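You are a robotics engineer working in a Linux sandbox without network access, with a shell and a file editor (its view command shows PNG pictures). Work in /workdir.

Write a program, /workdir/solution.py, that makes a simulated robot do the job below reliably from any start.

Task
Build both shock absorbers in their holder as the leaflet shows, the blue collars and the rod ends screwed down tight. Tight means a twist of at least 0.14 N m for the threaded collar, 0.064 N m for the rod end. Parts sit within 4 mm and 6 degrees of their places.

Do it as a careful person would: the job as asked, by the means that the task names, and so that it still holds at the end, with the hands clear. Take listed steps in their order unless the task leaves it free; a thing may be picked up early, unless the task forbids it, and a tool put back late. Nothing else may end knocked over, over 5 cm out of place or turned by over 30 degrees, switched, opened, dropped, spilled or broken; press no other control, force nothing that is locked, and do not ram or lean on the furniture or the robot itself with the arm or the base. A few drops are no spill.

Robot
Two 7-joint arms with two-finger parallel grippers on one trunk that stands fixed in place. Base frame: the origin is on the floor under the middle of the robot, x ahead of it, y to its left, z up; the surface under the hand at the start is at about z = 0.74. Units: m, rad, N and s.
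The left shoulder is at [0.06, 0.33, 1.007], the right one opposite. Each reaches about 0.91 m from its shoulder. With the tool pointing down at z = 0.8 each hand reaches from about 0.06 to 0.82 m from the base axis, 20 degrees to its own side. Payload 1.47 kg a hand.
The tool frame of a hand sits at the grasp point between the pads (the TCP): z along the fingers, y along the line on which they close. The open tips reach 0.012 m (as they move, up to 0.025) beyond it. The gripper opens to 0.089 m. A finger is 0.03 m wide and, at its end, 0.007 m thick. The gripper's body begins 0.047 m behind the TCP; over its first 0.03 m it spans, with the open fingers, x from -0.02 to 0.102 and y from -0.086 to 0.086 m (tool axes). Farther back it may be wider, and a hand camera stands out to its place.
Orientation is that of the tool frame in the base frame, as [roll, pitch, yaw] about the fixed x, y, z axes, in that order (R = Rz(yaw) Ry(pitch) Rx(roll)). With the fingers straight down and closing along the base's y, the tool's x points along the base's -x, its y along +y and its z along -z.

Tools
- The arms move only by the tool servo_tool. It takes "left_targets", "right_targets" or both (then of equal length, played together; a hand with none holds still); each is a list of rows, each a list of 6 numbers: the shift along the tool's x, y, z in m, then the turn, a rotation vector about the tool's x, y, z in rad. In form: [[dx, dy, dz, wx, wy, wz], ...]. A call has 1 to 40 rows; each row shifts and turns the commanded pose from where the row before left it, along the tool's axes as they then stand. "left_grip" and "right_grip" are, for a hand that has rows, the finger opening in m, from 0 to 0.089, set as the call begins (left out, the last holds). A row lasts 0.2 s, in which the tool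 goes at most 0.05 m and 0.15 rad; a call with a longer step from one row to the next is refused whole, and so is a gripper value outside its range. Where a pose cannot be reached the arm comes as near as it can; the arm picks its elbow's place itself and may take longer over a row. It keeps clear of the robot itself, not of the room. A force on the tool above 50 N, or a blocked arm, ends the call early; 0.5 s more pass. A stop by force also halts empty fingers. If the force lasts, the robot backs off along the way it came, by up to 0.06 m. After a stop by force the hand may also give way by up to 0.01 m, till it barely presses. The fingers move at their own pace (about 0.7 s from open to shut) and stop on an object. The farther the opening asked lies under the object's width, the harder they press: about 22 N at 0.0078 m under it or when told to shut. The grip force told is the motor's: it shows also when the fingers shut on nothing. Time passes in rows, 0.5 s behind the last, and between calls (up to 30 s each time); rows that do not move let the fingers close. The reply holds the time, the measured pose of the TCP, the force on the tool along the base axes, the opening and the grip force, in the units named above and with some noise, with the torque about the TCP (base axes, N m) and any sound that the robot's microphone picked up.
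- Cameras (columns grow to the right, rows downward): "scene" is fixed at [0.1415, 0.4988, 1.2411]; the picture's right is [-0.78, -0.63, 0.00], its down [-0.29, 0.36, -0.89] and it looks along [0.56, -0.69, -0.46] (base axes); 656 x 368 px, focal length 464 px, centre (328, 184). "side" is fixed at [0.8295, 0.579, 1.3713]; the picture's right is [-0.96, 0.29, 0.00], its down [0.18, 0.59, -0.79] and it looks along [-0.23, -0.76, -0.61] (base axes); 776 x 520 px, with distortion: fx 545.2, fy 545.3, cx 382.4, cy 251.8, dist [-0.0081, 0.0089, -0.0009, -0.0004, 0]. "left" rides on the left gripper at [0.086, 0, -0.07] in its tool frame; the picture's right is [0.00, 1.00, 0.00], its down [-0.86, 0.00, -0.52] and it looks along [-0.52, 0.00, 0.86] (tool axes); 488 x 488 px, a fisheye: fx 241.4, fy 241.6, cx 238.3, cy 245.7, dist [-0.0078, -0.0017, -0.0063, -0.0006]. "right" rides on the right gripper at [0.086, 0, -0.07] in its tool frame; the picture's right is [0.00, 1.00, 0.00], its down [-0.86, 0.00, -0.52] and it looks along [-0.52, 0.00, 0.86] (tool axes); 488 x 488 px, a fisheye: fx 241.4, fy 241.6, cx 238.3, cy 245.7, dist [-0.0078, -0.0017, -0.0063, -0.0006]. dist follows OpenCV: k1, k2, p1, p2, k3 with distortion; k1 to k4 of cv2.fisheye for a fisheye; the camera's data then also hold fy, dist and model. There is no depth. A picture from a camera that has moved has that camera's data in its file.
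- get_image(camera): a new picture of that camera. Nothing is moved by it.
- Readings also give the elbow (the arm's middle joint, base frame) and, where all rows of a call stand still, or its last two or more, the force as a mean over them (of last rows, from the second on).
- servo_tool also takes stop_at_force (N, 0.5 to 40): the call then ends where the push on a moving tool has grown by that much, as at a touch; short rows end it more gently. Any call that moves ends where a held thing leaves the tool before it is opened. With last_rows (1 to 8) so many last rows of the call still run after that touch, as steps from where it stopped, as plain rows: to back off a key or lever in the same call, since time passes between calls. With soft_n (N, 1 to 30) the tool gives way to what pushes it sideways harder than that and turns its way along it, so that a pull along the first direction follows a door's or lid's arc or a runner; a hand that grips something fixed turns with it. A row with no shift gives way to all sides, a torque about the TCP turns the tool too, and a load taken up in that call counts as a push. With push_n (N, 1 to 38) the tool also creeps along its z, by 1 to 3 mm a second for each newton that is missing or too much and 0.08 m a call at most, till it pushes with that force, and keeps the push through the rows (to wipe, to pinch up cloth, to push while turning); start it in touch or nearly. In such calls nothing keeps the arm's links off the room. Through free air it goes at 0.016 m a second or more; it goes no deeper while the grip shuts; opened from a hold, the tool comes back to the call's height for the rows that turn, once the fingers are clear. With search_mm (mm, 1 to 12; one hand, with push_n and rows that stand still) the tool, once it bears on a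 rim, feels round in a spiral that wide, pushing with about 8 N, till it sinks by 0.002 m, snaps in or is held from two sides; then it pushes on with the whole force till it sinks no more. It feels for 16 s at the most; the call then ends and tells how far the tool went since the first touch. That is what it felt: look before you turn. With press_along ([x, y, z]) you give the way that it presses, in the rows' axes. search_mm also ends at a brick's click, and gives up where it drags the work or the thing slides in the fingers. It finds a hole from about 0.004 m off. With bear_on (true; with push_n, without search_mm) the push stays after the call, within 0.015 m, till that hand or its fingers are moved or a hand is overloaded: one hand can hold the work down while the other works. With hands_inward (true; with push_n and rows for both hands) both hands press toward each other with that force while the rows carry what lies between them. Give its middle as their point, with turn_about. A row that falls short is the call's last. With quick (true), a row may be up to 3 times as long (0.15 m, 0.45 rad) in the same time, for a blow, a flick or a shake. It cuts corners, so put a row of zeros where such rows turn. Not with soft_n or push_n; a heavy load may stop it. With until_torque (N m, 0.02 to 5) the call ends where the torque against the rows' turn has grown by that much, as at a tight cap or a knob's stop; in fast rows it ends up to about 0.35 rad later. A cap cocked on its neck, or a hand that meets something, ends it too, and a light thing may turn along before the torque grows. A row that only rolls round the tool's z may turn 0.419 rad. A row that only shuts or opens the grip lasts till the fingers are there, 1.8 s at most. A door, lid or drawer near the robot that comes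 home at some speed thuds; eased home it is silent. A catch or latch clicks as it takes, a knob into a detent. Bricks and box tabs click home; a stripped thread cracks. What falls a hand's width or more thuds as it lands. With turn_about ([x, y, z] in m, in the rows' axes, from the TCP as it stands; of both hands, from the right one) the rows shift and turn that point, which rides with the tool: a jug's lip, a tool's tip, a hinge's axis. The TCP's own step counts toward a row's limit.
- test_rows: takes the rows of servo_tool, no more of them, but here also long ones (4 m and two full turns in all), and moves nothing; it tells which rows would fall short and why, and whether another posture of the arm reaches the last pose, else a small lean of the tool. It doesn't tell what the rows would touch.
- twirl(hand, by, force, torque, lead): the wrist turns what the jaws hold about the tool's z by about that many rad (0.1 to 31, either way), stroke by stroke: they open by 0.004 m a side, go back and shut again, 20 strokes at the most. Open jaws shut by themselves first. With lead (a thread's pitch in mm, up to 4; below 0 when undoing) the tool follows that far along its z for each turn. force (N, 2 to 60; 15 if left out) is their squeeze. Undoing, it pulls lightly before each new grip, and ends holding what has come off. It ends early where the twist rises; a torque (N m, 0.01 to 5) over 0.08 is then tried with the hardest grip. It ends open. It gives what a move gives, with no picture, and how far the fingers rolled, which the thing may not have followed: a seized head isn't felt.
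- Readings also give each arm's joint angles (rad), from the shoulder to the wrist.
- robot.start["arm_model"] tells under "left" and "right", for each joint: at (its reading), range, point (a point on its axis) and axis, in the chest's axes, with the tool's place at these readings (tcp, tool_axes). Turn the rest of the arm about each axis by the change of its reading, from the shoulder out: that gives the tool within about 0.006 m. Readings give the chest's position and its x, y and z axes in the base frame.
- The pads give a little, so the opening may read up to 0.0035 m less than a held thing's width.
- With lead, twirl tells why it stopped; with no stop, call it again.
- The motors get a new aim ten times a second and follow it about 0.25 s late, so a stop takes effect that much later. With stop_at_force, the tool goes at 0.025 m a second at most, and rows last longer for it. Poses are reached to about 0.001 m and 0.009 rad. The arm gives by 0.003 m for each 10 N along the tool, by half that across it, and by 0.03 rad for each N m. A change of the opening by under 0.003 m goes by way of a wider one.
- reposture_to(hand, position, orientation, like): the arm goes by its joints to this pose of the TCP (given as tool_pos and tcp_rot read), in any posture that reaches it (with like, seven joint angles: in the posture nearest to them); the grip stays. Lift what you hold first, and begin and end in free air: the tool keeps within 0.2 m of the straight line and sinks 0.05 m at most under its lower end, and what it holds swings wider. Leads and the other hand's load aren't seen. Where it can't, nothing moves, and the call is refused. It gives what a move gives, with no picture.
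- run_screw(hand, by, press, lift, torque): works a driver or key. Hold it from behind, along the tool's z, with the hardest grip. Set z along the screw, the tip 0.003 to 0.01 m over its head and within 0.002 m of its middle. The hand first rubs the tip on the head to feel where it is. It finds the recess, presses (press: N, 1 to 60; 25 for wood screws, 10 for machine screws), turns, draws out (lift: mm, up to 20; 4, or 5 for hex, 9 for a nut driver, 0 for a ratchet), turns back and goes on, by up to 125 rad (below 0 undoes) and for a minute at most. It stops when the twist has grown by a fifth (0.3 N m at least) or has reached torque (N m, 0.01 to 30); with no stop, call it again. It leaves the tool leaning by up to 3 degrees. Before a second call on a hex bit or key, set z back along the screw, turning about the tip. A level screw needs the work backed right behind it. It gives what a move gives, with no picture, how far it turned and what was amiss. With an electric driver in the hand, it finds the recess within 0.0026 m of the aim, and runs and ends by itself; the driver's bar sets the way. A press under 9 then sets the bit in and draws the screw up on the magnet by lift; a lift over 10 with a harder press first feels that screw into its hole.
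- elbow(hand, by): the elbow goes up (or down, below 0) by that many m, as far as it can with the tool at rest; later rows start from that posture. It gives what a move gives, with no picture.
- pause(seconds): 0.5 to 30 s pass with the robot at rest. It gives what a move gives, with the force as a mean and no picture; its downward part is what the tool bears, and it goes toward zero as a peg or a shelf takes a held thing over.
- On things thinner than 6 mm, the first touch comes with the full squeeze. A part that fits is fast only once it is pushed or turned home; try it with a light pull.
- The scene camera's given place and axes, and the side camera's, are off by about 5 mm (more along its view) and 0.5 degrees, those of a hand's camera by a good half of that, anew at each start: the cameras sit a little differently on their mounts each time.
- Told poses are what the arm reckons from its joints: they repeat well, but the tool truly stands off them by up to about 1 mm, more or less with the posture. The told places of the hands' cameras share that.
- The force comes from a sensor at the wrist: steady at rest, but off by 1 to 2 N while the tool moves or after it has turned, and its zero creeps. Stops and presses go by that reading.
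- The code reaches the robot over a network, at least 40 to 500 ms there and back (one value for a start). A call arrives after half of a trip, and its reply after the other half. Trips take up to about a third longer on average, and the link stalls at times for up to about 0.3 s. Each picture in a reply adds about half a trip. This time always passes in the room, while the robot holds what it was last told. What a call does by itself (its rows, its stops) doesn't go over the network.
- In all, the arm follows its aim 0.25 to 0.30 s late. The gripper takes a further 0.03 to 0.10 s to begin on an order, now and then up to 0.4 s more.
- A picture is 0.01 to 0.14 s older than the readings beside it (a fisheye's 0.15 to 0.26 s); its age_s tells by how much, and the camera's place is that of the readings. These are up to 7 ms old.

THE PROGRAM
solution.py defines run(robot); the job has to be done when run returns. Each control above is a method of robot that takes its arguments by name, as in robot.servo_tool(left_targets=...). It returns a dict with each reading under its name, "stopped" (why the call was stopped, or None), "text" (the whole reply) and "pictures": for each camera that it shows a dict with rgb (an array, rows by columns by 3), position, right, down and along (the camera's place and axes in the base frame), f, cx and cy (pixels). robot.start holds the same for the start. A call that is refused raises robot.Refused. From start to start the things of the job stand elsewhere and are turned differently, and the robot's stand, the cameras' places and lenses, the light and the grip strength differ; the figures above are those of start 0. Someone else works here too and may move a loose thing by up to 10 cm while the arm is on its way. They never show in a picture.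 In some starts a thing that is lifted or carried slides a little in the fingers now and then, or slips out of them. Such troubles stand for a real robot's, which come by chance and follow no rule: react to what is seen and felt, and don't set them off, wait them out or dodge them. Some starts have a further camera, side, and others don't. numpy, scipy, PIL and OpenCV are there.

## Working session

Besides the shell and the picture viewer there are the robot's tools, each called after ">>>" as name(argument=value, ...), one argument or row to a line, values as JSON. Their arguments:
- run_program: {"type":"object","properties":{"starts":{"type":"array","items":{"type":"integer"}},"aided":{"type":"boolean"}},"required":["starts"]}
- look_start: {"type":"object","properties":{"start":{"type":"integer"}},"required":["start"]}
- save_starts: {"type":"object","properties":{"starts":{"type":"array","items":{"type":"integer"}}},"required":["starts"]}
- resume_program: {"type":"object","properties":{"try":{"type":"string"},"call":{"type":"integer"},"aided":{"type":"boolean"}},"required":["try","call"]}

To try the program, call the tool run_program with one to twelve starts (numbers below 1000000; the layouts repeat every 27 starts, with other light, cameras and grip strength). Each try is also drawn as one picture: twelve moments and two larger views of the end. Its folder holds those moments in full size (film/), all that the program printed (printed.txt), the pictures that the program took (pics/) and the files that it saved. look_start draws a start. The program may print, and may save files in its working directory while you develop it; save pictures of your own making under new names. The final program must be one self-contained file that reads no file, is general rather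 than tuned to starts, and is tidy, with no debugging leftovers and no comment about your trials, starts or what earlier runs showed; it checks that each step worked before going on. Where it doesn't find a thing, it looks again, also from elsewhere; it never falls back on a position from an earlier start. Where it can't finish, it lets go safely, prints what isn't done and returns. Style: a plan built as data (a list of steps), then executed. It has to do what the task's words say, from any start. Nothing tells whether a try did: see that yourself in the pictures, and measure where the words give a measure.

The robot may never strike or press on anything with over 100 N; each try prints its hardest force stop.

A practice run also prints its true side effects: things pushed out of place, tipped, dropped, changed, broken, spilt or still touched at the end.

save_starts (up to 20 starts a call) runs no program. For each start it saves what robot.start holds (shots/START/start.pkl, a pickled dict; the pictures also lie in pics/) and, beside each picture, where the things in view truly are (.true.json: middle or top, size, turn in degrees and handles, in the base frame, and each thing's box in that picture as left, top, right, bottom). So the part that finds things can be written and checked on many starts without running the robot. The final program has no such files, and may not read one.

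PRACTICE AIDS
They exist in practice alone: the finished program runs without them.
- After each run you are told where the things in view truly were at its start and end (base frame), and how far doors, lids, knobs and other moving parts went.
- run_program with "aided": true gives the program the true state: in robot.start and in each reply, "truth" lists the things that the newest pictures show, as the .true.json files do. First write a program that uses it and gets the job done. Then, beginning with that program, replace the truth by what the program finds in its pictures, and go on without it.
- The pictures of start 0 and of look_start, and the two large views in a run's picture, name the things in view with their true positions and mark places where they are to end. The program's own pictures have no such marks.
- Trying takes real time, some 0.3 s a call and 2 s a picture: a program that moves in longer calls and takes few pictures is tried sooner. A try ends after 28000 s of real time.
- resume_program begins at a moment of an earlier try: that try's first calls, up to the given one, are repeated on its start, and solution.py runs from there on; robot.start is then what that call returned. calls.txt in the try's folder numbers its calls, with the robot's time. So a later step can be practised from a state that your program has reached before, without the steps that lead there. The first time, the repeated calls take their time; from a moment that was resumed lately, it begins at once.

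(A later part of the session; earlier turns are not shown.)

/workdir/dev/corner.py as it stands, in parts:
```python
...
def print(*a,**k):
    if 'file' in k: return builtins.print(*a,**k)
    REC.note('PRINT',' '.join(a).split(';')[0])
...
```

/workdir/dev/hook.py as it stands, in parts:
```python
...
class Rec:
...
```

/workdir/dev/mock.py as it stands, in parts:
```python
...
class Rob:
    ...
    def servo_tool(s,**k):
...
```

>>> run_program(
  starts=[220,223,224,225,226,227,228,229,230,231,232,233],
)

```text
start 220: the program ran to its end; ended at 1378 s after 571 calls; force stops 0; side effects: none; picture: runs/038_start220/film.png
truly, at the start (base frame, m): shock body middle [0.651, 0.073, 0.762], turned -77.0 degrees; preload spacer middle [0.844, 0.217, 0.744], turned 132.0 degrees; bump stop middle [0.648, 0.168, 0.746], turned 35.0 degrees; coil spring middle [0.439, -0.047, 0.777], turned -117.0 degrees; spring cup middle [0.441, 0.251, 0.746], turned -13.0 degrees; shock body middle [0.584, -0.237, 0.762], turned -66.0 degrees; preload spacer middle [0.741, -0.249, 0.744], turned 95.0 degrees; bump stop middle [0.537, -0.035, 0.746], turned -178.0 degrees; coil spring middle [0.742, -0.386, 0.777], turned -115.0 degrees; spring cup middle [0.442, -0.372, 0.746], turned -84.0 degrees; threaded collar middle [0.593, 0.18, 0.744], turned 82.0 degrees; rod end middle [0.642, -0.072, 0.76], turned 65.0 degrees; threaded collar middle [0.735, -0.029, 0.744], turned 19.0 degrees; rod end middle [0.678, -0.174, 0.756], turned -21.0 degrees; shock rest middle [0.571, -0.243, 0.752], turned -66.0 degrees; shock rest middle [0.638, 0.07, 0.752], turned -77.0 degrees
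truly, at the end (base frame, m): shock body middle [0.63, -0.018, 0.812], turned 89.0 degrees; preload spacer middle [0.629, -0.018, 0.784], turned 123.0 degrees; bump stop middle [0.63, -0.018, 0.839], turned 37.0 degrees; coil spring middle [0.63, -0.017, 0.826], turned -55.0 degrees; spring cup middle [0.63, -0.018, 0.865], turned 33.0 degrees; shock body middle [0.63, -0.102, 0.812], turned 88.0 degrees; preload spacer middle [0.63, -0.101, 0.784], turned 129.0 degrees; bump stop middle [0.63, -0.101, 0.839], turned 31.0 degrees; coil spring middle [0.63, -0.102, 0.826], turned -53.0 degrees; spring cup middle [0.63, -0.101, 0.865], turned -144.0 degrees; threaded collar middle [0.63, -0.018, 0.776], turned -69.0 degrees; rod end middle [0.63, -0.018, 0.888], turned 150.0 degrees; threaded collar middle [0.63, -0.102, 0.776], turned 104.0 degrees; rod end middle [0.63, -0.102, 0.888], turned 42.0 degrees; post collar middle [0.525, 0.405, 0.744], turned -90.0 degrees; narrow foam wheel middle [0.565, 0.455, 0.765], turned 0.0 degrees
fit the left preload spacer: the preload spacer did not go down
fit the left preload spacer: the preload spacer has slipped out of the left hand
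Both shock absorbers are built.

start 223: the program ran to its end; ended at 747 s after 340 calls; force stops 0; side effects: none; picture: runs/038_start223/film.png
truly, at the start (base frame, m): shock body middle [0.683, 0.006, 0.762], turned -106.0 degrees; preload spacer middle [0.532, -0.199, 0.744], turned -126.0 degrees; bump stop middle [0.802, 0.178, 0.746], turned 154.0 degrees; coil spring middle [0.478, -0.123, 0.777], turned -53.0 degrees; spring cup middle [0.705, -0.167, 0.746], turned -99.0 degrees; shock body middle [0.567, -0.333, 0.762], turned -86.0 degrees; preload spacer middle [0.725, -0.072, 0.744], turned 38.0 degrees; bump stop middle [0.682, -0.348, 0.746], turned -137.0 degrees; coil spring middle [0.542, -0.089, 0.777], turned -135.0 degrees; spring cup middle [0.683, -0.231, 0.746], turned -161.0 degrees; threaded collar middle [0.54, 0.152, 0.744], turned 115.0 degrees; rod end middle [0.542, 0.071, 0.756], turned -40.0 degrees; threaded collar middle [0.751, -0.492, 0.744], turned -143.0 degrees; rod end middle [0.758, -0.125, 0.756], turned 153.0 degrees; shock rest middle [0.553, -0.334, 0.752], turned -86.0 degrees; peg block middle [0.74, -0.422, 0.746], turned -90.0 degrees
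truly, at the end (base frame, m): shock body middle [0.63, -0.118, 0.812], turned 85.0 degrees; preload spacer middle [0.532, -0.199, 0.744], turned -126.0 degrees; bump stop middle [0.802, 0.178, 0.746], turned 154.0 degrees; coil spring middle [0.478, -0.123, 0.777], turned -53.0 degrees; spring cup middle [0.55, -0.061, 0.746], turned 79.0 degrees; shock body middle [0.63, -0.202, 0.812], turned 87.0 degrees; preload spacer middle [0.725, -0.072, 0.744], turned 38.0 degrees; bump stop middle [0.682, -0.348, 0.746], turned -137.0 degrees; coil spring middle [0.45, -0.003, 0.777], turned 44.0 degrees; spring cup middle [0.683, -0.231, 0.746], turned -161.0 degrees; threaded collar middle [0.63, -0.118, 0.776], turned 155.0 degrees; rod end middle [0.542, 0.071, 0.756], turned -40.0 degrees; threaded collar middle [0.63, -0.202, 0.776], turned -29.0 degrees; rod end middle [0.451, -0.221, 0.756], turned -94.0 degrees; post collar middle [0.525, 0.305, 0.744], turned -90.0 degrees; shock rest middle [0.553, -0.335, 0.752], turned -86.0 degrees
fit the right collar: the threaded collar is no longer where it was
tighten the right collar: the fingers missed the collar
tighten the right collar: the fingers missed the collar
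tighten the right collar: the fingers missed the collar
Not done: tighten the right collar; fit the left preload spacer; fit the right preload spacer; fit the left bump stop; fit the right bump stop; fit the left coil spring; fit the right coil spring; fit the left spring cup; fit the right spring cup; start the left rod end; tighten the left rod end; start the right rod end; tighten the right rod end; take the hands away

start 224: the program ran to its end; ended at 1346 s after 504 calls; force stops 1, the hardest at 50 N; side effects: none; picture: runs/038_start224/film.png
truly, at the start (base frame, m): shock body middle [0.627, 0.014, 0.762], turned -107.0 degrees; preload spacer middle [0.728, -0.223, 0.744], turned -131.0 degrees; bump stop middle [0.701, -0.09, 0.746], turned 38.0 degrees; coil spring middle [0.446, -0.025, 0.777], turned 57.0 degrees; spring cup middle [0.642, 0.115, 0.746], turned 78.0 degrees; shock body middle [0.663, -0.336, 0.762], turned -88.0 degrees; preload spacer middle [0.546, -0.251, 0.744], turned 48.0 degrees; bump stop middle [0.686, -0.44, 0.746], turned 101.0 degrees; coil spring middle [0.521, -0.505, 0.777], turned -106.0 degrees; spring cup middle [0.458, -0.312, 0.746], turned 83.0 degrees; threaded collar middle [0.458, -0.162, 0.744], turned 149.0 degrees; rod end middle [0.696, 0.09, 0.756], turned 120.0 degrees; threaded collar middle [0.534, -0.179, 0.744], turned -34.0 degrees; rod end middle [0.719, -0.132, 0.756], turned 75.0 degrees; shock rest middle [0.614, 0.018, 0.752], turned -107.0 degrees; shock rest middle [0.65, -0.336, 0.752], turned -88.0 degrees
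truly, at the end (base frame, m): shock body middle [0.63, -0.118, 0.812], turned 86.0 degrees; preload spacer middle [0.63, -0.118, 0.784], turned 97.0 degrees; bump stop middle [0.63, -0.118, 0.839], turned 25.0 degrees; coil spring middle [0.63, -0.118, 0.826], turned 127.0 degrees; spring cup middle [0.63, -0.118, 0.865], turned 64.0 degrees; shock body middle [0.63, -0.202, 0.812], turned 88.0 degrees; preload spacer middle [0.63, -0.202, 0.784], turned -178.0 degrees; bump stop middle [0.63, -0.202, 0.839], turned -78.0 degrees; coil spring middle [0.63, -0.202, 0.826], turned 106.0 degrees; spring cup middle [0.63, -0.202, 0.865], turned -89.0 degrees; threaded collar middle [0.63, -0.118, 0.776], turned 42.0 degrees; rod end middle [0.63, -0.118, 0.888], turned 122.0 degrees; threaded collar middle [0.63, -0.202, 0.776], turned 153.0 degrees; rod end middle [0.63, -0.202, 0.888], turned 110.0 degrees; narrow foam wheel middle [0.565, 0.355, 0.765], turned 0.0 degrees; post collar middle [0.525, 0.305, 0.744], turned -90.0 degrees
Both shock absorbers are built.

start 225: the program ran to its end; ended at 1283 s after 502 calls; force stops 3, the hardest at 50 N; side effects: none; picture: runs/038_start225/film.png
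truly, at the start (base frame, m): shock body middle [0.629, 0.086, 0.762], turned -86.0 degrees; preload spacer middle [0.711, 0.01, 0.744], turned 122.0 degrees; bump stop middle [0.824, 0.237, 0.746], turned -49.0 degrees; coil spring middle [0.506, 0.174, 0.777], turned -90.0 degrees; spring cup middle [0.47, -0.014, 0.746], turned -23.0 degrees; shock body middle [0.624, -0.195, 0.762], turned -90.0 degrees; preload spacer middle [0.598, -0.376, 0.744], turned -55.0 degrees; bump stop middle [0.547, -0.145, 0.746], turned 44.0 degrees; coil spring middle [0.737, -0.053, 0.777], turned 49.0 degrees; spring cup middle [0.486, -0.142, 0.746], turned -35.0 degrees; threaded collar middle [0.535, -0.079, 0.744], turned 102.0 degrees; rod end middle [0.61, 0.222, 0.756], turned -86.0 degrees; threaded collar middle [0.567, -0.016, 0.744], turned -172.0 degrees; rod end middle [0.494, -0.25, 0.756], turned -155.0 degrees; shock rest middle [0.61, -0.195, 0.752], turned -90.0 degrees; shock rest middle [0.615, 0.085, 0.752], turned -86.0 degrees
truly, at the end (base frame, m): shock body middle [0.63, -0.018, 0.812], turned 90.0 degrees; preload spacer middle [0.63, -0.019, 0.784], turned 105.0 degrees; bump stop middle [0.63, -0.018, 0.839], turned -97.0 degrees; coil spring middle [0.63, -0.018, 0.826], turned -18.0 degrees; spring cup middle [0.63, -0.018, 0.865], turned 34.0 degrees; shock body middle [0.63, -0.102, 0.812], turned 88.0 degrees; preload spacer middle [0.63, -0.102, 0.784], turned 129.0 degrees; bump stop middle [0.63, -0.102, 0.839], turned -57.0 degrees; coil spring middle [0.631, -0.102, 0.826], turned -128.0 degrees; spring cup middle [0.63, -0.102, 0.865], turned 88.0 degrees; threaded collar middle [0.63, -0.102, 0.776], turned 84.0 degrees; rod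 end middle [0.63, -0.018, 0.888], turned 94.0 degrees; threaded collar middle [0.63, -0.018, 0.776], turned 84.0 degrees; rod end middle [0.63, -0.102, 0.888], turned 132.0 degrees; post collar middle [0.525, 0.405, 0.744], turned -90.0 degrees; narrow foam wheel middle [0.565, 0.455, 0.765], turned 0.0 degrees
Both shock absorbers are built.

start 226: the program ran to its end; ended at 1289 s after 543 calls; force stops 0; side effects: none; picture: runs/038_start226/film.png
truly, at the start (base frame, m): shock body middle [0.618, 0.017, 0.762], turned -98.0 degrees; preload spacer middle [0.669, 0.215, 0.744], turned -99.0 degrees; bump stop middle [0.488, 0.073, 0.746], turned -128.0 degrees; coil spring middle [0.743, -0.065, 0.777], turned 83.0 degrees; spring cup middle [0.493, 0.198, 0.746], turned 98.0 degrees; shock body middle [0.605, -0.222, 0.762], turned -86.0 degrees; preload spacer middle [0.45, -0.288, 0.744], turned -125.0 degrees; bump stop middle [0.494, -0.12, 0.746], turned -66.0 degrees; coil spring middle [0.715, -0.465, 0.777], turned -96.0 degrees; spring cup middle [0.669, -0.307, 0.746], turned -75.0 degrees; threaded collar middle [0.732, -0.231, 0.744], turned -69.0 degrees; rod end middle [0.679, 0.131, 0.756], turned -161.0 degrees; threaded collar middle [0.572, -0.162, 0.744], turned -44.0 degrees; rod end middle [0.609, -0.307, 0.756], turned 178.0 degrees; shock rest middle [0.591, -0.223, 0.752], turned -86.0 degrees; shock rest middle [0.604, 0.019, 0.752], turned -98.0 degrees
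truly, at the end (base frame, m): shock body middle [0.63, -0.067, 0.812], turned 88.0 degrees; preload spacer middle [0.63, -0.067, 0.784], turned -96.0 degrees; bump stop middle [0.63, -0.067, 0.839], turned -65.0 degrees; coil spring middle [0.63, -0.067, 0.826], turned 161.0 degrees; spring cup middle [0.63, -0.067, 0.865], turned -80.0 degrees; shock body middle [0.63, -0.152, 0.812], turned 88.0 degrees; preload spacer middle [0.63, -0.152, 0.784], turned 87.0 degrees; bump stop middle [0.63, -0.152, 0.839], turned 58.0 degrees; coil spring middle [0.63, -0.152, 0.826], turned 87.0 degrees; spring cup middle [0.63, -0.151, 0.865], turned 122.0 degrees; threaded collar middle [0.63, -0.152, 0.776], turned -56.0 degrees; rod end middle [0.63, -0.067, 0.888], turned -56.0 degrees; threaded collar middle [0.63, -0.067, 0.776], turned -54.0 degrees; rod end middle [0.63, -0.152, 0.888], turned -62.0 degrees; post collar middle [0.525, 0.355, 0.744], turned -90.0 degrees; narrow foam wheel middle [0.565, 0.405, 0.765], turned 0.0 degrees
Both shock absorbers are built.

start 227: the program ran to its end; ended at 1401 s after 586 calls; force stops 0; side effects: none; picture: runs/038_start227/film.png
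truly, at the start (base frame, m): shock body middle [0.586, 0.085, 0.762], turned -70.0 degrees; preload spacer middle [0.732, 0.109, 0.744], turned 49.0 degrees; bump stop middle [0.712, 0.032, 0.746], turned -87.0 degrees; coil spring middle [0.762, -0.098, 0.777], turned -5.0 degrees; spring cup middle [0.538, 0.193, 0.746], turned -83.0 degrees; shock body middle [0.593, -0.231, 0.762], turned -91.0 degrees; preload spacer middle [0.694, -0.263, 0.744], turned 100.0 degrees; bump stop middle [0.771, -0.157, 0.746], turned 179.0 degrees; coil spring middle [0.687, -0.131, 0.777], turned -9.0 degrees; spring cup middle [0.448, -0.156, 0.746], turned -128.0 degrees; threaded collar middle [0.585, 0.295, 0.744], turned -25.0 degrees; rod end middle [0.728, -0.027, 0.756], turned -78.0 degrees; threaded collar middle [0.471, -0.037, 0.744], turned -89.0 degrees; rod end middle [0.783, -0.262, 0.756], turned -16.0 degrees; shock rest middle [0.579, -0.23, 0.752], turned -91.0 degrees; shock rest middle [0.573, 0.08, 0.752], turned -70.0 degrees
truly, at the end (base frame, m): shock body middle [0.63, -0.018, 0.812], turned 88.0 degrees; preload spacer middle [0.63, -0.018, 0.784], turned 35.0 degrees; bump stop middle [0.63, -0.018, 0.839], turned -113.0 degrees; coil spring middle [0.631, -0.102, 0.826], turned -95.0 degrees; spring cup middle [0.631, -0.018, 0.865], turned -38.0 degrees; shock body middle [0.63, -0.102, 0.812], turned 86.0 degrees; preload spacer middle [0.63, -0.102, 0.784], turned 118.0 degrees; bump stop middle [0.63, -0.102, 0.839], turned 60.0 degrees; coil spring middle [0.63, -0.017, 0.826], turned 82.0 degrees; spring cup middle [0.63, -0.102, 0.865], turned 53.0 degrees; threaded collar middle [0.63, -0.018, 0.776], turned 18.0 degrees; rod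 end middle [0.63, -0.018, 0.888], turned 132.0 degrees; threaded collar middle [0.63, -0.102, 0.776], turned 57.0 degrees; rod end middle [0.63, -0.102, 0.888], turned -53.0 degrees; post collar middle [0.525, 0.405, 0.744], turned -90.0 degrees; narrow foam wheel middle [0.565, 0.455, 0.765], turned 0.0 degrees
fit the left collar: the threaded collar is no longer where it was
Both shock absorbers are built.

start 228: the program ran to its end; ended at 1397 s after 532 calls; force stops 1, the hardest at 50 N; side effects: none; picture: runs/038_start228/film.png
truly, at the start (base frame, m): shock body middle [0.514, 0.072, 0.762], turned -96.0 degrees; preload spacer middle [0.536, 0.208, 0.744], turned -177.0 degrees; bump stop middle [0.533, 0.131, 0.746], turned 84.0 degrees; coil spring middle [0.633, 0.197, 0.777], turned -6.0 degrees; spring cup middle [0.541, -0.117, 0.746], turned -36.0 degrees; shock body middle [0.57, -0.179, 0.762], turned -87.0 degrees; preload spacer middle [0.662, -0.272, 0.744], turned -113.0 degrees; bump stop middle [0.669, -0.193, 0.746], turned 14.0 degrees; coil spring middle [0.701, 0.001, 0.777], turned 147.0 degrees; spring cup middle [0.697, -0.093, 0.746], turned 110.0 degrees; threaded collar middle [0.664, 0.281, 0.744], turned 86.0 degrees; rod end middle [0.611, 0.243, 0.756], turned -130.0 degrees; threaded collar middle [0.591, -0.361, 0.744], turned 54.0 degrees; rod end middle [0.604, -0.074, 0.76], turned -175.0 degrees; shock rest middle [0.5, 0.073, 0.752], turned -96.0 degrees; shock rest middle [0.556, -0.18, 0.752], turned -87.0 degrees
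truly, at the end (base frame, m): shock body middle [0.63, -0.018, 0.812], turned 86.0 degrees; preload spacer middle [0.63, -0.018, 0.784], turned -177.0 degrees; bump stop middle [0.63, -0.017, 0.839], turned 84.0 degrees; coil spring middle [0.63, -0.018, 0.826], turned 10.0 degrees; spring cup middle [0.631, -0.101, 0.865], turned 143.0 degrees; shock body middle [0.63, -0.102, 0.812], turned 89.0 degrees; preload spacer middle [0.631, -0.101, 0.784], turned -92.0 degrees; bump stop middle [0.631, -0.102, 0.839], turned -119.0 degrees; coil spring middle [0.63, -0.101, 0.826], turned 134.0 degrees; spring cup middle [0.63, -0.018, 0.865], turned -39.0 degrees; threaded collar middle [0.63, -0.018, 0.776], turned 83.0 degrees; rod end middle [0.63, -0.018, 0.888], turned 76.0 degrees; threaded collar middle [0.63, -0.102, 0.776], turned -131.0 degrees; rod end middle [0.63, -0.102, 0.888], turned -60.0 degrees; post collar middle [0.525, 0.405, 0.744], turned -90.0 degrees; narrow foam wheel middle [0.565, 0.455, 0.765], turned 0.0 degrees
fit the right collar: the threaded collar is no longer where it was
Both shock absorbers are built.

start 229: the program ran to its end; ended at 1349 s after 524 calls; force stops 1, the hardest at 50 N; side effects: none; picture: runs/038_start229/film.png
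truly, at the start (base frame, m): shock body middle [0.531, 0.044, 0.762], turned -70.0 degrees; preload spacer middle [0.724, 0.138, 0.744], turned 102.0 degrees; bump stop middle [0.828, 0.301, 0.746], turned 163.0 degrees; coil spring middle [0.668, 0.193, 0.777], turned 112.0 degrees; spring cup middle [0.612, 0.212, 0.746], turned -168.0 degrees; shock body middle [0.601, -0.196, 0.762], turned -104.0 degrees; preload spacer middle [0.731, -0.042, 0.744], turned -95.0 degrees; bump stop middle [0.607, -0.336, 0.746], turned 9.0 degrees; coil spring middle [0.569, -0.382, 0.777], turned 51.0 degrees; spring cup middle [0.451, -0.21, 0.746], turned -96.0 degrees; threaded collar middle [0.868, 0.245, 0.744], turned 162.0 degrees; rod end middle [0.519, 0.181, 0.756], turned -97.0 degrees; threaded collar middle [0.687, 0.058, 0.744], turned -75.0 degrees; rod end middle [0.697, -0.212, 0.756], turned 8.0 degrees; shock rest middle [0.587, -0.193, 0.752], turned -104.0 degrees; shock rest middle [0.518, 0.039, 0.752], turned -70.0 degrees
truly, at the end (base frame, m): shock body middle [0.63, -0.018, 0.812], turned 87.0 degrees; preload spacer middle [0.63, -0.018, 0.784], turned -15.0 degrees; bump stop middle [0.63, -0.018, 0.839], turned 117.0 degrees; coil spring middle [0.63, -0.019, 0.826], turned 117.0 degrees; spring cup middle [0.63, -0.018, 0.865], turned -151.0 degrees; shock body middle [0.63, -0.102, 0.812], turned 86.0 degrees; preload spacer middle [0.63, -0.102, 0.784], turned -104.0 degrees; bump stop middle [0.63, -0.102, 0.839], turned -169.0 degrees; coil spring middle [0.63, -0.101, 0.826], turned -113.0 degrees; spring cup middle [0.63, -0.102, 0.865], turned -65.0 degrees; threaded collar middle [0.63, -0.018, 0.776], turned 123.0 degrees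; rod end middle [0.63, -0.018, 0.888], turned 61.0 degrees; threaded collar middle [0.63, -0.102, 0.776], turned 41.0 degrees; rod end middle [0.63, -0.102, 0.888], turned 127.0 degrees; post collar middle [0.525, 0.405, 0.744], turned -90.0 degrees; narrow foam wheel middle [0.565, 0.455, 0.765], turned 0.0 degrees
fit the left bump stop: the bump stop sits badly in the fingers
Both shock absorbers are built.

start 230: the program ran to its end; ended at 1376 s after 561 calls; force stops 0; side effects: none; picture: runs/038_start230/film.png
truly, at the start (base frame, m): shock body middle [0.637, 0.076, 0.762], turned -81.0 degrees; preload spacer middle [0.729, -0.077, 0.744], turned -67.0 degrees; bump stop middle [0.84, 0.269, 0.746], turned -138.0 degrees; coil spring middle [0.635, 0.172, 0.777], turned -61.0 degrees; spring cup middle [0.565, -0.076, 0.746], turned -178.0 degrees; shock body middle [0.637, -0.235, 0.762], turned -77.0 degrees; preload spacer middle [0.535, -0.325, 0.744], turned 6.0 degrees; bump stop middle [0.557, -0.155, 0.746], turned -108.0 degrees; coil spring middle [0.7, 0.016, 0.777], turned -90.0 degrees; spring cup middle [0.661, -0.39, 0.746], turned -35.0 degrees; threaded collar middle [0.563, 0.154, 0.744], turned 52.0 degrees; rod end middle [0.701, 0.156, 0.756], turned 76.0 degrees; threaded collar middle [0.436, -0.304, 0.744], turned 113.0 degrees; rod end middle [0.62, -0.166, 0.756], turned -80.0 degrees; shock rest middle [0.623, 0.074, 0.752], turned -81.0 degrees; shock rest middle [0.623, -0.238, 0.752], turned -77.0 degrees
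truly, at the end (base frame, m): shock body middle [0.63, -0.018, 0.812], turned 87.0 degrees; preload spacer middle [0.629, -0.018, 0.784], turned -81.0 degrees; bump stop middle [0.63, -0.018, 0.839], turned 178.0 degrees; coil spring middle [0.629, -0.018, 0.826], turned -46.0 degrees; spring cup middle [0.63, -0.018, 0.865], turned 78.0 degrees; shock body middle [0.63, -0.102, 0.812], turned 87.0 degrees; preload spacer middle [0.63, -0.102, 0.784], turned -137.0 degrees; bump stop middle [0.63, -0.102, 0.839], turned 152.0 degrees; coil spring middle [0.63, -0.103, 0.826], turned -111.0 degrees; spring cup middle [0.63, -0.102, 0.865], turned 147.0 degrees; threaded collar middle [0.63, -0.018, 0.776], turned -87.0 degrees; rod end middle [0.63, -0.018, 0.888], turned -119.0 degrees; threaded collar middle [0.63, -0.102, 0.776], turned -41.0 degrees; rod end middle [0.63, -0.102, 0.888], turned 122.0 degrees; post collar middle [0.525, 0.405, 0.744], turned -90.0 degrees; speed controller middle [0.58, 0.35, 0.75], turned -90.0 degrees
make room: the rod end has slipped out of the left hand
Both shock absorbers are built.

start 231: the program ran to its end; ended at 1379 s after 571 calls; force stops 0; side effects: none; picture: runs/038_start231/film.png
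truly, at the start (base frame, m): shock body middle [0.546, 0.099, 0.762], turned -80.0 degrees; preload spacer middle [0.8, 0.224, 0.744], turned 43.0 degrees; bump stop middle [0.646, 0.16, 0.746], turned 173.0 degrees; coil spring middle [0.686, 0.068, 0.777], turned 173.0 degrees; spring cup middle [0.753, 0.059, 0.746], turned -5.0 degrees; shock body middle [0.528, -0.178, 0.762], turned -103.0 degrees; preload spacer middle [0.474, -0.089, 0.744], turned -110.0 degrees; bump stop middle [0.688, -0.274, 0.746], turned -73.0 degrees; coil spring middle [0.732, -0.028, 0.777], turned -81.0 degrees; spring cup middle [0.574, -0.369, 0.746], turned -52.0 degrees; threaded collar middle [0.627, 0.221, 0.744], turned -58.0 degrees; rod end middle [0.562, -0.056, 0.756], turned -22.0 degrees; threaded collar middle [0.743, -0.201, 0.744], turned 8.0 degrees; rod end middle [0.733, -0.129, 0.756], turned -4.0 degrees; shock rest middle [0.514, -0.175, 0.752], turned -103.0 degrees; shock rest middle [0.532, 0.096, 0.752], turned -80.0 degrees
truly, at the end (base frame, m): shock body middle [0.63, -0.017, 0.812], turned 87.0 degrees; preload spacer middle [0.631, -0.018, 0.784], turned -75.0 degrees; bump stop middle [0.631, -0.017, 0.839], turned 173.0 degrees; coil spring middle [0.631, -0.017, 0.826], turned -155.0 degrees; spring cup middle [0.63, -0.017, 0.865], turned -33.0 degrees; shock body middle [0.63, -0.102, 0.812], turned 86.0 degrees; preload spacer middle [0.63, -0.102, 0.784], turned 25.0 degrees; bump stop middle [0.63, -0.102, 0.839], turned -167.0 degrees; coil spring middle [0.631, -0.102, 0.826], turned -170.0 degrees; spring cup middle [0.63, -0.102, 0.865], turned 143.0 degrees; threaded collar middle [0.63, -0.017, 0.776], turned -42.0 degrees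; rod end middle [0.63, -0.017, 0.888], turned -91.0 degrees; threaded collar middle [0.63, -0.102, 0.776], turned 18.0 degrees; rod end middle [0.63, -0.102, 0.888], turned 127.0 degrees; post collar middle [0.525, 0.405, 0.744], turned -90.0 degrees; narrow foam wheel middle [0.565, 0.455, 0.765], turned 0.0 degrees
fit the right bump stop: the bump stop is no longer where it was
Both shock absorbers are built.

start 232: the program ran to its end; ended at 1333 s after 526 calls; force stops 0; side effects: none; picture: runs/038_start232/film.png
truly, at the start (base frame, m): shock body middle [0.715, -0.033, 0.762], turned -85.0 degrees; preload spacer middle [0.452, -0.226, 0.744], turned 27.0 degrees; bump stop middle [0.616, -0.007, 0.746], turned -102.0 degrees; coil spring middle [0.699, -0.185, 0.777], turned -123.0 degrees; spring cup middle [0.688, 0.128, 0.746], turned -93.0 degrees; shock body middle [0.604, -0.332, 0.762], turned -83.0 degrees; preload spacer middle [0.75, -0.366, 0.744], turned -177.0 degrees; bump stop middle [0.705, -0.358, 0.746], turned -123.0 degrees; coil spring middle [0.723, -0.277, 0.777], turned -27.0 degrees; spring cup middle [0.562, -0.445, 0.746], turned -46.0 degrees; threaded collar middle [0.689, 0.048, 0.744], turned 161.0 degrees; rod end middle [0.711, -0.135, 0.756], turned 120.0 degrees; threaded collar middle [0.514, -0.524, 0.744], turned 142.0 degrees; rod end middle [0.491, -0.116, 0.756], turned 1.0 degrees; shock rest middle [0.701, -0.034, 0.752], turned -85.0 degrees; shock rest middle [0.59, -0.334, 0.752], turned -83.0 degrees
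truly, at the end (base frame, m): shock body middle [0.63, -0.118, 0.812], turned 86.0 degrees; preload spacer middle [0.63, -0.118, 0.784], turned 59.0 degrees; bump stop middle [0.63, -0.118, 0.839], turned -89.0 degrees; coil spring middle [0.63, -0.118, 0.826], turned -59.0 degrees; spring cup middle [0.63, -0.118, 0.865], turned -140.0 degrees; shock body middle [0.63, -0.202, 0.812], turned 88.0 degrees; preload spacer middle [0.63, -0.202, 0.784], turned -144.0 degrees; bump stop middle [0.63, -0.202, 0.839], turned 119.0 degrees; coil spring middle [0.63, -0.202, 0.826], turned 155.0 degrees; spring cup middle [0.63, -0.202, 0.865], turned 136.0 degrees; threaded collar middle [0.63, -0.118, 0.776], turned 36.0 degrees; rod end middle [0.63, -0.202, 0.888], turned -64.0 degrees; threaded collar middle [0.63, -0.202, 0.776], turned 6.0 degrees; rod end middle [0.63, -0.118, 0.888], turned -55.0 degrees; shock rest middle [0.59, -0.334, 0.752], turned -83.0 degrees; speed controller middle [0.58, 0.25, 0.75], turned -90.0 degrees
Both shock absorbers are built.

start 233: the program ran to its end; ended at 1208 s after 504 calls; force stops 2, the hardest at 50 N; side effects: none; picture: runs/038_start233/film.png
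truly, at the start (base frame, m): shock body middle [0.56, 0.092, 0.762], turned -88.0 degrees; preload spacer middle [0.827, 0.281, 0.744], turned 42.0 degrees; bump stop middle [0.679, 0.072, 0.746], turned -27.0 degrees; coil spring middle [0.717, 0.281, 0.777], turned 78.0 degrees; spring cup middle [0.568, 0.003, 0.746], turned 145.0 degrees; shock body middle [0.627, -0.187, 0.762], turned -90.0 degrees; preload spacer middle [0.442, -0.218, 0.744], turned -35.0 degrees; bump stop middle [0.537, -0.14, 0.746], turned 89.0 degrees; coil spring middle [0.681, 0.118, 0.777], turned -15.0 degrees; spring cup middle [0.614, -0.267, 0.746], turned 177.0 degrees; threaded collar middle [0.681, 0.205, 0.744], turned 126.0 degrees; rod end middle [0.446, 0.072, 0.756], turned 148.0 degrees; threaded collar middle [0.719, -0.103, 0.744], turned 101.0 degrees; rod end middle [0.495, -0.12, 0.756], turned 121.0 degrees; shock rest middle [0.546, 0.091, 0.752], turned -88.0 degrees; speed controller middle [0.58, 0.35, 0.75], turned -90.0 degrees
truly, at the end (base frame, m): shock body middle [0.63, -0.018, 0.812], turned 89.0 degrees; preload spacer middle [0.63, -0.018, 0.784], turned 14.0 degrees; bump stop middle [0.63, -0.018, 0.839], turned 35.0 degrees; coil spring middle [0.63, -0.019, 0.826], turned 64.0 degrees; spring cup middle [0.63, -0.018, 0.865], turned 133.0 degrees; shock body middle [0.63, -0.102, 0.812], turned 88.0 degrees; preload spacer middle [0.63, -0.102, 0.784], turned 113.0 degrees; bump stop middle [0.63, -0.102, 0.839], turned 29.0 degrees; coil spring middle [0.629, -0.103, 0.826], turned 24.0 degrees; spring cup middle [0.63, -0.102, 0.865], turned -147.0 degrees; threaded collar middle [0.63, -0.018, 0.776], turned 78.0 degrees; rod end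 middle [0.63, -0.018, 0.888], turned 112.0 degrees; threaded collar middle [0.63, -0.102, 0.776], turned 88.0 degrees; rod end middle [0.63, -0.102, 0.888], turned -80.0 degrees; post collar middle [0.525, 0.405, 0.744], turned -90.0 degrees; narrow foam wheel middle [0.565, 0.455, 0.765], turned 0.0 degrees
Both shock absorbers are built.
```

View /workdir/runs/038_start223/film.png

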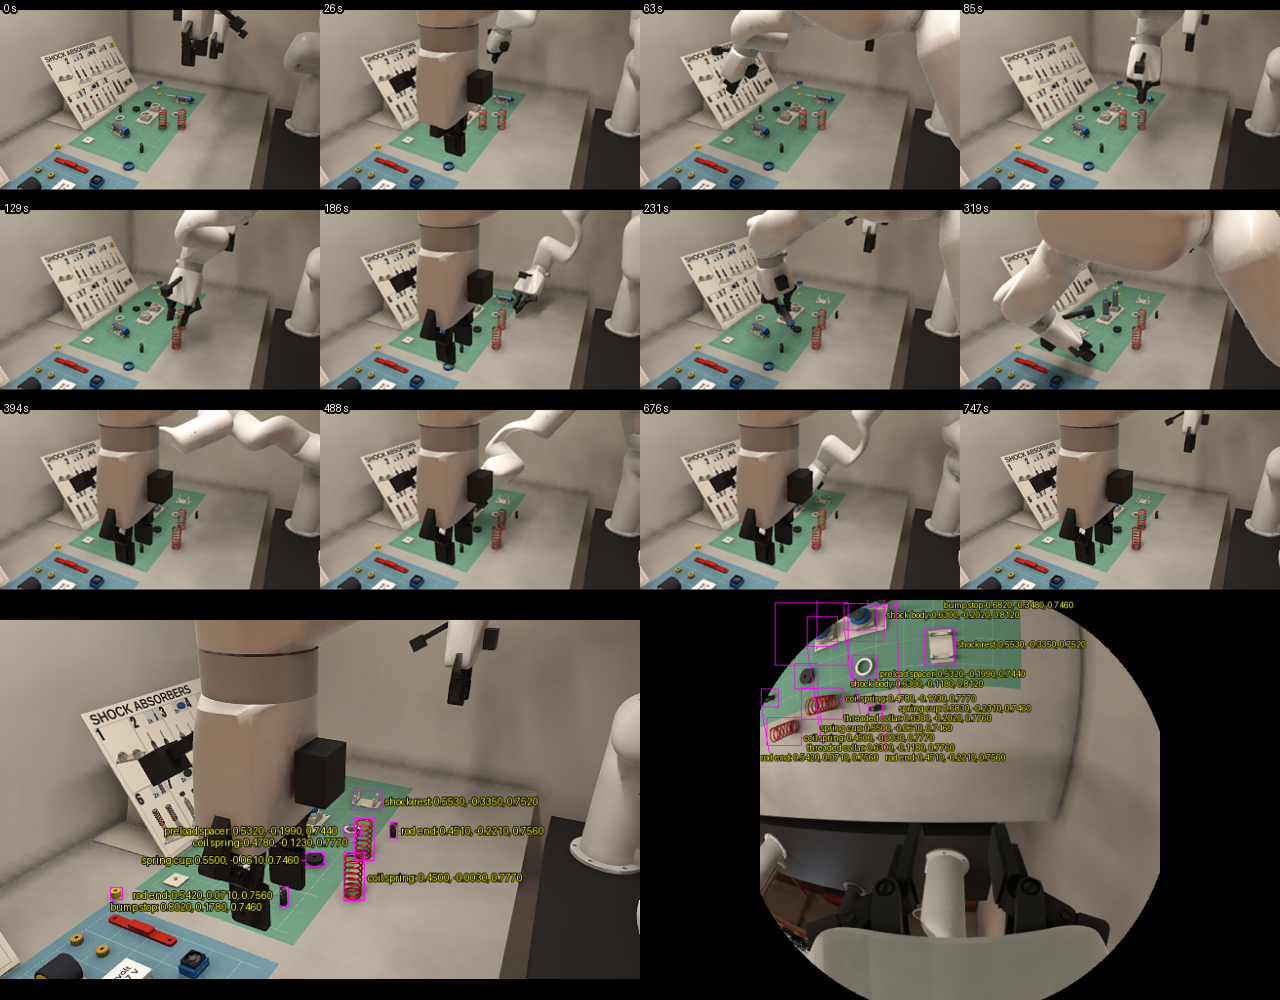

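```bash
cd /workdir; cat > dev/probe223.py <<'EOF'
def run(robot):
    global REC
    REC=Rec(robot); s=robot.start
    print(s['text'][:900])
    def go(rows=1,**k):
        r=REC.servo_tool(right_targets=[[0]*6]*rows,**k); print(k,r['right_gripper_width'],r['right_finger_force'],r['right_wrist_force'],r['right_wrist_torque'],r['right_tool_pos'])
    REC.get_image(camera='right')
    go(right_grip=0.041); REC.get_image(camera='right'); go(right_grip=0.0325); go(3,right_grip=0.0); go(5)
EOF
cat src/*.py dev/hook.py dev/probe223.py > solution.py; grep -h "until_torque\|n=3 grip=0.0 " runs/03[0-6]_*/calls.log | grep -o " w[0-9.]*/" | tr -d ' w/' | sort -n | uniq -c | tr '\n' ';'
```

```text
      1 24.0;     65 33.5;     87 33.6;     80 33.7;     14 33.8;    121 33.9;    339 34.0;     73 34.1;     52 34.3;     84 34.4;     43 34.5;      4 34.6;    228 34.7;    401 34.8;     42 34.9;      2 35.3;
```

>>> resume_program(
  try="038_start223",
  call=325,
)

```text
start 223: the program ran to its end; ended at 727 s after 6 calls; force stops 1, the hardest at 50 N; side effects: coilover body is still touched; picture: runs/039_start223/film.png
truly, at the start (base frame, m): shock body middle [0.683, 0.006, 0.762], turned -106.0 degrees; preload spacer middle [0.532, -0.199, 0.744], turned -126.0 degrees; bump stop middle [0.802, 0.178, 0.746], turned 154.0 degrees; coil spring middle [0.478, -0.123, 0.777], turned -53.0 degrees; spring cup middle [0.705, -0.167, 0.746], turned -99.0 degrees; shock body middle [0.567, -0.333, 0.762], turned -86.0 degrees; preload spacer middle [0.725, -0.072, 0.744], turned 38.0 degrees; bump stop middle [0.682, -0.348, 0.746], turned -137.0 degrees; coil spring middle [0.542, -0.089, 0.777], turned -135.0 degrees; spring cup middle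 [0.683, -0.231, 0.746], turned -161.0 degrees; threaded collar middle [0.54, 0.152, 0.744], turned 115.0 degrees; rod end middle [0.542, 0.071, 0.756], turned -40.0 degrees; threaded collar middle [0.751, -0.492, 0.744], turned -143.0 degrees; rod end middle [0.758, -0.125, 0.756], turned 153.0 degrees; shock rest middle [0.553, -0.334, 0.752], turned -86.0 degrees; peg block middle [0.74, -0.422, 0.746], turned -90.0 degrees
truly, at the end (base frame, m): shock body middle [0.63, -0.118, 0.812], turned 85.0 degrees; preload spacer middle [0.532, -0.199, 0.744], turned -126.0 degrees; bump stop middle [0.802, 0.178, 0.746], turned 154.0 degrees; coil spring middle [0.478, -0.123, 0.777], turned -53.0 degrees; spring cup middle [0.55, -0.061, 0.746], turned 78.0 degrees; shock body middle [0.63, -0.202, 0.812], turned 86.0 degrees; preload spacer middle [0.725, -0.072, 0.744], turned 38.0 degrees; bump stop middle [0.682, -0.348, 0.746], turned -137.0 degrees; coil spring middle [0.45, -0.003, 0.777], turned 44.0 degrees; spring cup middle [0.683, -0.231, 0.746], turned -161.0 degrees; threaded collar middle [0.63, -0.118, 0.776], turned 152.0 degrees; rod end middle [0.542, 0.071, 0.756], turned -40.0 degrees; threaded collar middle [0.63, -0.202, 0.776], turned -30.0 degrees; rod end middle [0.451, -0.22, 0.756], turned -94.0 degrees; shock rest middle [0.553, -0.335, 0.752], turned -86.0 degrees; shock rest middle [0.669, 0.01, 0.752], turned -106.0 degrees
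clock: 720.3
left_tool_pos: [0.38, 0.3599, 1.0199]
left_tcp_rot: [-3.142, -0.002, -0.002]
left_wrist_force: [-0.1, -0.8, -1.7]
left_wrist_torque: [0.11, -0.01, 0.01]
left_gripper_width: 0.0467
left_finger_force: 0.1
left_joint angles: [-0.103, -0.539, 0.007, 2.386, 0.003, 1.293, -0.099]
left_elbow: [-0.0451, 0.3189, 1.285]
right_tool_pos: [0.6344, -0.2104, 0.8074]
right_tcp_rot: [3.138, -0.693, 2.22]
right_wrist_force: [-0.8, -0.3, 1.0]
right_wrist_torque: [0.01, 0.01, -0.04]
right_gripper_width: 0.0236
right_finger_force: 21.0
right_joint angles: [0.171, 0.963, -0.307, 1.145, 0.75, 1.604, -2.48]
right_elbow: [0.3281, -0.3002, 1.1332]
right joints allow a turn about the tool's z of: [5.585, -0.698]
chest position: [-0.0, 0.0, 1.0071]
chest axes: [[1.0, -0.0001, 0.0], [0.0001, 1.0, 0.0], [0.0, 0.0, 1.0]]
stops so far: 1, the hardest at 50 N
stopped in row 4 (right hand): the torque grew b
{'right_grip': 0.041} 0.0408 0.0 [-0.5, 0.3, -0.3] [-0.02, -0.04, -0.02] [0.6346, -0.2101, 0.8074]
{'right_grip': 0.0325} 0.032 0.0 [-0.6, -0.1, -0.3] [0.02, -0.05, -0.05] [0.6346, -0.2101, 0.8074]
{'right_grip': 0.0} 0.0236 20.5 [-0.5, -0.2, -0.3] [0.01, -0.06, -0.06] [0.6346, -0.2101, 0.8074]
{} 0.0236 20.7 [-0.5, -0.3, -0.3] [0.02, -0.04, -0.06] [0.6346, -0.2101, 0.8074]
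```

```bash
cd /workdir; f=$(grep -l "\(until_torque\|n=3 grip=0.0 \).* w24.0/" runs/03[0-6]_*/calls.log); echo $f; grep -B9 -A14 "\(until_torque\|n=3 grip=0.0 \).* w24.0/" $f | cut -c1-215; ls runs/039_start223/pics
```

```text
runs/030_start61/calls.log
410 t930.5 servo r n=1 grip=0.041 p[625.4,-205.6,801.5] az46.1 l39.7 F[-1.6,-1.8,-1.5] T[0.28,-0.21,-0.04] w40.8/0.1
411 t934.2 servo r n=14 p[633.9,-204.4,801.2] az141.0 l40.2 F[-0.1,-0.3,0.1] T[0.03,-0.02,-0.03] w40.8/0.0
# PRINT tighten the right collar: the collar did not get tight
412 t937.9 servo r n=14 p[632.9,-205.2,929.3] az141.1 l40.4 F[-0.2,0.2,0.1] T[-0.02,-0.02,0.0] w40.8/0.1
413 t940.0 repos r  p[633.7,-204.4,920.7] az139.9 l40.1 F[0.1,-0.1,0.1] T[0.0,0.0,0.0] w40.8/0.0
414 t941.0 servo r n=1 grip=0.041 p[633.7,-204.4,920.4] az139.9 l40.1 F[0.0,0.1,0.0] T[-0.01,-0.01,0.0] w40.8/0.1
415 t943.4 servo r n=7 p[633.3,-205.0,819.8] az139.8 l40.2 F[-0.4,0.0,0.1] T[0.0,-0.05,-0.02] w40.8/0.1
416 t945.3 servo r n=5 stop_at_force=5 p[633.0,-205.4,805.1] az139.9 l40.1 F[0.0,0.2,-0.2] T[0.0,0.01,0.02] w40.8/0.0
417 t946.8 servo r n=1 grip=0.0325 p[633.0,-205.4,805.2] az139.9 l40.1 F[-0.1,-0.1,0.3] T[-0.01,-0.03,-0.01] w34.7/7.6
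418 t948.5 servo r n=17 until_torque=0.168 grip=0.0 p[633.4,-207.6,808.8] az124.3 l40.0 F[-0.8,-0.5,-0.4] T[0.1,0.04,-0.07] w24.0/27.8 stopped=stopped in row 5 (right hand): the torque grew by the amount asked; the 
419 t949.8 servo r n=1 grip=0.041 p[633.5,-207.5,808.8] az124.3 l40.0 F[-0.4,-0.6,-0.1] T[0.06,-0.02,-0.07] w41.3/0.1
# PRINT tighten the right collar: the fingers missed the collar
420 t953.5 servo r n=14 p[633.7,-207.8,940.1] az124.3 l39.9 F[-0.5,-0.2,-0.6] T[0.05,-0.02,-0.06] w41.3/0.1
421 t955.6 repos r  p[633.3,-205.0,920.2] az140.0 l39.9 F[0.0,-0.1,0.6] T[-0.02,-0.04,-0.01] w41.3/0.1
422 t956.7 servo r n=1 grip=0.041 p[633.2,-205.1,920.4] az139.9 l39.9 F[-0.1,-0.1,0.0] T[0.01,-0.01,-0.02] w41.3/0.0
423 t959.0 servo r n=7 p[633.5,-204.8,820.2] az140.0 l40.0 F[0.0,-0.2,-0.1] T[0.03,0.01,-0.02] w41.3/0.1
424 t960.9 servo r n=5 stop_at_force=5 p[633.3,-204.8,805.5] az139.9 l39.9 F[0.4,0.2,-0.2] T[-0.01,0.06,0.04] w41.3/0.1
425 t962.2 servo r n=1 grip=0.0325 p[633.2,-205.0,805.5] az139.9 l39.9 F[0.1,0.2,0.0] T[-0.01,0.02,0.02] w33.9/4.6
426 t966.5 servo r n=17 until_torque=0.168 grip=0.0 p[625.2,-205.9,805.7] az45.0 l40.2 F[2.0,-1.3,0.5] T[0.29,-0.32,0.0] w33.9/26.1
427 t967.8 servo r n=1 grip=0.041 p[625.0,-205.9,804.4] az44.9 l39.7 F[-1.4,-2.2,-1.0] T[0.28,-0.15,0.02] w40.8/0.0
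428 t971.5 servo r n=14 p[633.5,-205.6,805.2] az140.1 l39.9 F[0.3,0.3,0.4] T[-0.05,0.02,0.04] w40.8/0.0
429 t972.8 servo r n=1 grip=0.0325 p[633.4,-205.3,805.2] az139.8 l39.9 F[0.5,0.1,0.2] T[-0.02,0.04,0.04] w34.4/5.4
430 t977.2 servo r n=17 until_torque=0.168 grip=0.0 p[625.0,-205.7,805.4] az45.0 l39.9 F[-0.6,-1.1,1.9] T[0.28,-0.3,-0.02] w34.4/25.9
431 t978.5 servo r n=1 grip=0.041 p[624.1,-206.1,803.8] az44.9 l39.9 F[-2.0,-2.0,-1.5] T[0.29,-0.25,-0.04] w41.3/0.0
376_right.json
376_right.png
378_right.json
378_right.png
```

>>> resume_program(
  try="038_start223",
  call=317,
)

```text
start 223: the program ran to its end; ended at 711 s after 6 calls; force stops 1, the hardest at 50 N; side effects: coilover body is still touched; coilover collar is still touched; picture: runs/040_start223/film.png
truly, at the start (base frame, m): shock body middle [0.683, 0.006, 0.762], turned -106.0 degrees; preload spacer middle [0.532, -0.199, 0.744], turned -126.0 degrees; bump stop middle [0.802, 0.178, 0.746], turned 154.0 degrees; coil spring middle [0.478, -0.123, 0.777], turned -53.0 degrees; spring cup middle [0.705, -0.167, 0.746], turned -99.0 degrees; shock body middle [0.567, -0.333, 0.762], turned -86.0 degrees; preload spacer middle [0.725, -0.072, 0.744], turned 38.0 degrees; bump stop middle [0.682, -0.348, 0.746], turned -137.0 degrees; coil spring middle [0.542, -0.089, 0.777], turned -135.0 degrees; spring cup middle [0.683, -0.231, 0.746], turned -161.0 degrees; threaded collar middle [0.54, 0.152, 0.744], turned 115.0 degrees; rod end middle [0.542, 0.071, 0.756], turned -40.0 degrees; threaded collar middle [0.751, -0.492, 0.744], turned -143.0 degrees; rod end middle [0.758, -0.125, 0.756], turned 153.0 degrees; shock rest middle [0.553, -0.334, 0.752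], turned -86.0 degrees; peg block middle [0.74, -0.422, 0.746], turned -90.0 degrees
truly, at the end (base frame, m): shock body middle [0.63, -0.118, 0.812], turned 85.0 degrees; preload spacer middle [0.532, -0.199, 0.744], turned -126.0 degrees; bump stop middle [0.802, 0.178, 0.746], turned 154.0 degrees; coil spring middle [0.478, -0.123, 0.777], turned -53.0 degrees; spring cup middle [0.55, -0.061, 0.746], turned 78.0 degrees; shock body middle [0.631, -0.202, 0.812], turned 86.0 degrees; preload spacer middle [0.725, -0.072, 0.744], turned 38.0 degrees; bump stop middle [0.682, -0.348, 0.746], turned -137.0 degrees; coil spring middle [0.45, -0.003, 0.777], turned 44.0 degrees; spring cup middle [0.683, -0.231, 0.746], turned -161.0 degrees; threaded collar middle [0.63, -0.118, 0.776], turned 152.0 degrees; rod end middle [0.542, 0.071, 0.756], turned -40.0 degrees; threaded collar middle [0.63, -0.202, 0.776], turned -30.0 degrees; rod end middle [0.451, -0.22, 0.756], turned -94.0 degrees; shock rest middle [0.553, -0.335, 0.752], turned -86.0 degrees; shock rest middle [0.669, 0.01, 0.752], turned -106.0 degrees
clock: 703.8
left_tool_pos: [0.3794, 0.3599, 1.02]
left_tcp_rot: [-3.142, -0.002, -0.002]
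left_wrist_force: [-0.2, -1.0, -1.8]
left_wrist_torque: [0.15, -0.03, 0.01]
left_gripper_width: 0.0467
left_finger_force: 0.1
left_joint angles: [-0.103, -0.539, 0.007, 2.386, 0.003, 1.293, -0.099]
left_elbow: [-0.0451, 0.3189, 1.285]
right_tool_pos: [0.6195, -0.2149, 0.8044]
right_tcp_rot: [-3.128, -0.683, 0.782]
right_wrist_force: [-20.4, -7.4, 12.9]
right_wrist_torque: [-0.07, 0.01, 0.0]
right_gripper_width: 0.0268
right_finger_force: 17.4
right_joint angles: [0.34, 0.426, -0.197, 2.115, 1.545, 0.457, -2.004]
right_elbow: [0.2221, -0.2842, 1.2532]
right joints allow a turn about the tool's z of: [5.061, -0.873]
chest position: [-0.0005, 0.0, 1.007]
chest axes: [[1.0, 0.0, 0.0007], [0.0, 1.0, 0.0001], [-0.0007, -0.0001, 1.0]]
stops so far: 1, the hardest at 50 N
{'right_grip': 0.041} 0.0413 0.0 [-3.0, -0.1, -0.9] [0.07, -0.42, -0.2] [0.618, -0.2152, 0.8054]
{'right_grip': 0.0325} 0.032 0.2 [-2.9, -0.1, -0.9] [0.07, -0.41, -0.19] [0.618, -0.2153, 0.8054]
{'right_grip': 0.0} 0.0236 20.8 [-3.0, -0.3, -0.2] [0.07, -0.39, -0.18] [0.618, -0.2153, 0.8057]
{} 0.0236 20.7 [-3.1, -0.3, 0.0] [0.06, -0.41, -0.19] [0.618, -0.2153, 0.8057]
```

```bash
cd /workdir; cat > dev/probe223.py <<'EOF'
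def run(robot):
    s=robot.start
    print([l for l in s['text'].split('\n') if l.startswith(('right_t','right_w','right_g','right_f','stop','clock'))])
EOF
cat src/*.py dev/hook.py dev/probe223.py > solution.py
```

```text
(no output)
```

>>> resume_program(
  try="038_start223",
  call=312,
)

```text
start 223: the program ran to its end; ended at 688 s after 0 calls; force stops 1, the hardest at 50 N; side effects: coilover collar is still touched; picture: runs/041_start223/film.png
truly, at the start (base frame, m): shock body middle [0.683, 0.006, 0.762], turned -106.0 degrees; preload spacer middle [0.532, -0.199, 0.744], turned -126.0 degrees; bump stop middle [0.802, 0.178, 0.746], turned 154.0 degrees; coil spring middle [0.478, -0.123, 0.777], turned -53.0 degrees; spring cup middle [0.705, -0.167, 0.746], turned -99.0 degrees; shock body middle [0.567, -0.333, 0.762], turned -86.0 degrees; preload spacer middle [0.725, -0.072, 0.744], turned 38.0 degrees; bump stop middle [0.682, -0.348, 0.746], turned -137.0 degrees; coil spring middle [0.542, -0.089, 0.777], turned -135.0 degrees; spring cup middle [0.683, -0.231, 0.746], turned -161.0 degrees; threaded collar middle [0.54, 0.152, 0.744], turned 115.0 degrees; rod end middle [0.542, 0.071, 0.756], turned -40.0 degrees; threaded collar middle [0.751, -0.492, 0.744], turned -143.0 degrees; rod end middle [0.758, -0.125, 0.756], turned 153.0 degrees; shock rest middle [0.553, -0.334, 0.752], turned -86.0 degrees; peg block middle [0.74, -0.422, 0.746], turned -90.0 degrees
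truly, at the end (base frame, m): shock body middle [0.63, -0.118, 0.812], turned 85.0 degrees; preload spacer middle [0.532, -0.199, 0.744], turned -126.0 degrees; bump stop middle [0.802, 0.178, 0.746], turned 154.0 degrees; coil spring middle [0.478, -0.123, 0.777], turned -53.0 degrees; spring cup middle [0.55, -0.061, 0.746], turned 78.0 degrees; shock body middle [0.63, -0.202, 0.812], turned 86.0 degrees; preload spacer middle [0.725, -0.072, 0.744], turned 38.0 degrees; bump stop middle [0.682, -0.348, 0.746], turned -137.0 degrees; coil spring middle [0.45, -0.003, 0.777], turned 44.0 degrees; spring cup middle [0.683, -0.231, 0.746], turned -161.0 degrees; threaded collar middle [0.63, -0.118, 0.776], turned 152.0 degrees; rod end middle [0.542, 0.071, 0.756], turned -40.0 degrees; threaded collar middle [0.63, -0.202, 0.776], turned 108.0 degrees; rod end middle [0.451, -0.22, 0.756], turned -94.0 degrees; shock rest middle [0.553, -0.335, 0.752], turned -86.0 degrees; shock rest middle [0.669, 0.01, 0.752], turned -106.0 degrees
['clock: 688.0', 'right_tool_pos: [0.6343, -0.2071, 0.8014]', 'right_tcp_rot: [-3.138, -0.698, 2.447]', 'right_wrist_force: [0.1, 0.1, 0.0]', 'right_wrist_torque: [-0.01, 0.05, 0.02]', 'right_gripper_width: 0.034', 'right_finger_force: 3.5', 'stops so far: 1, the hardest at 50 N']
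```

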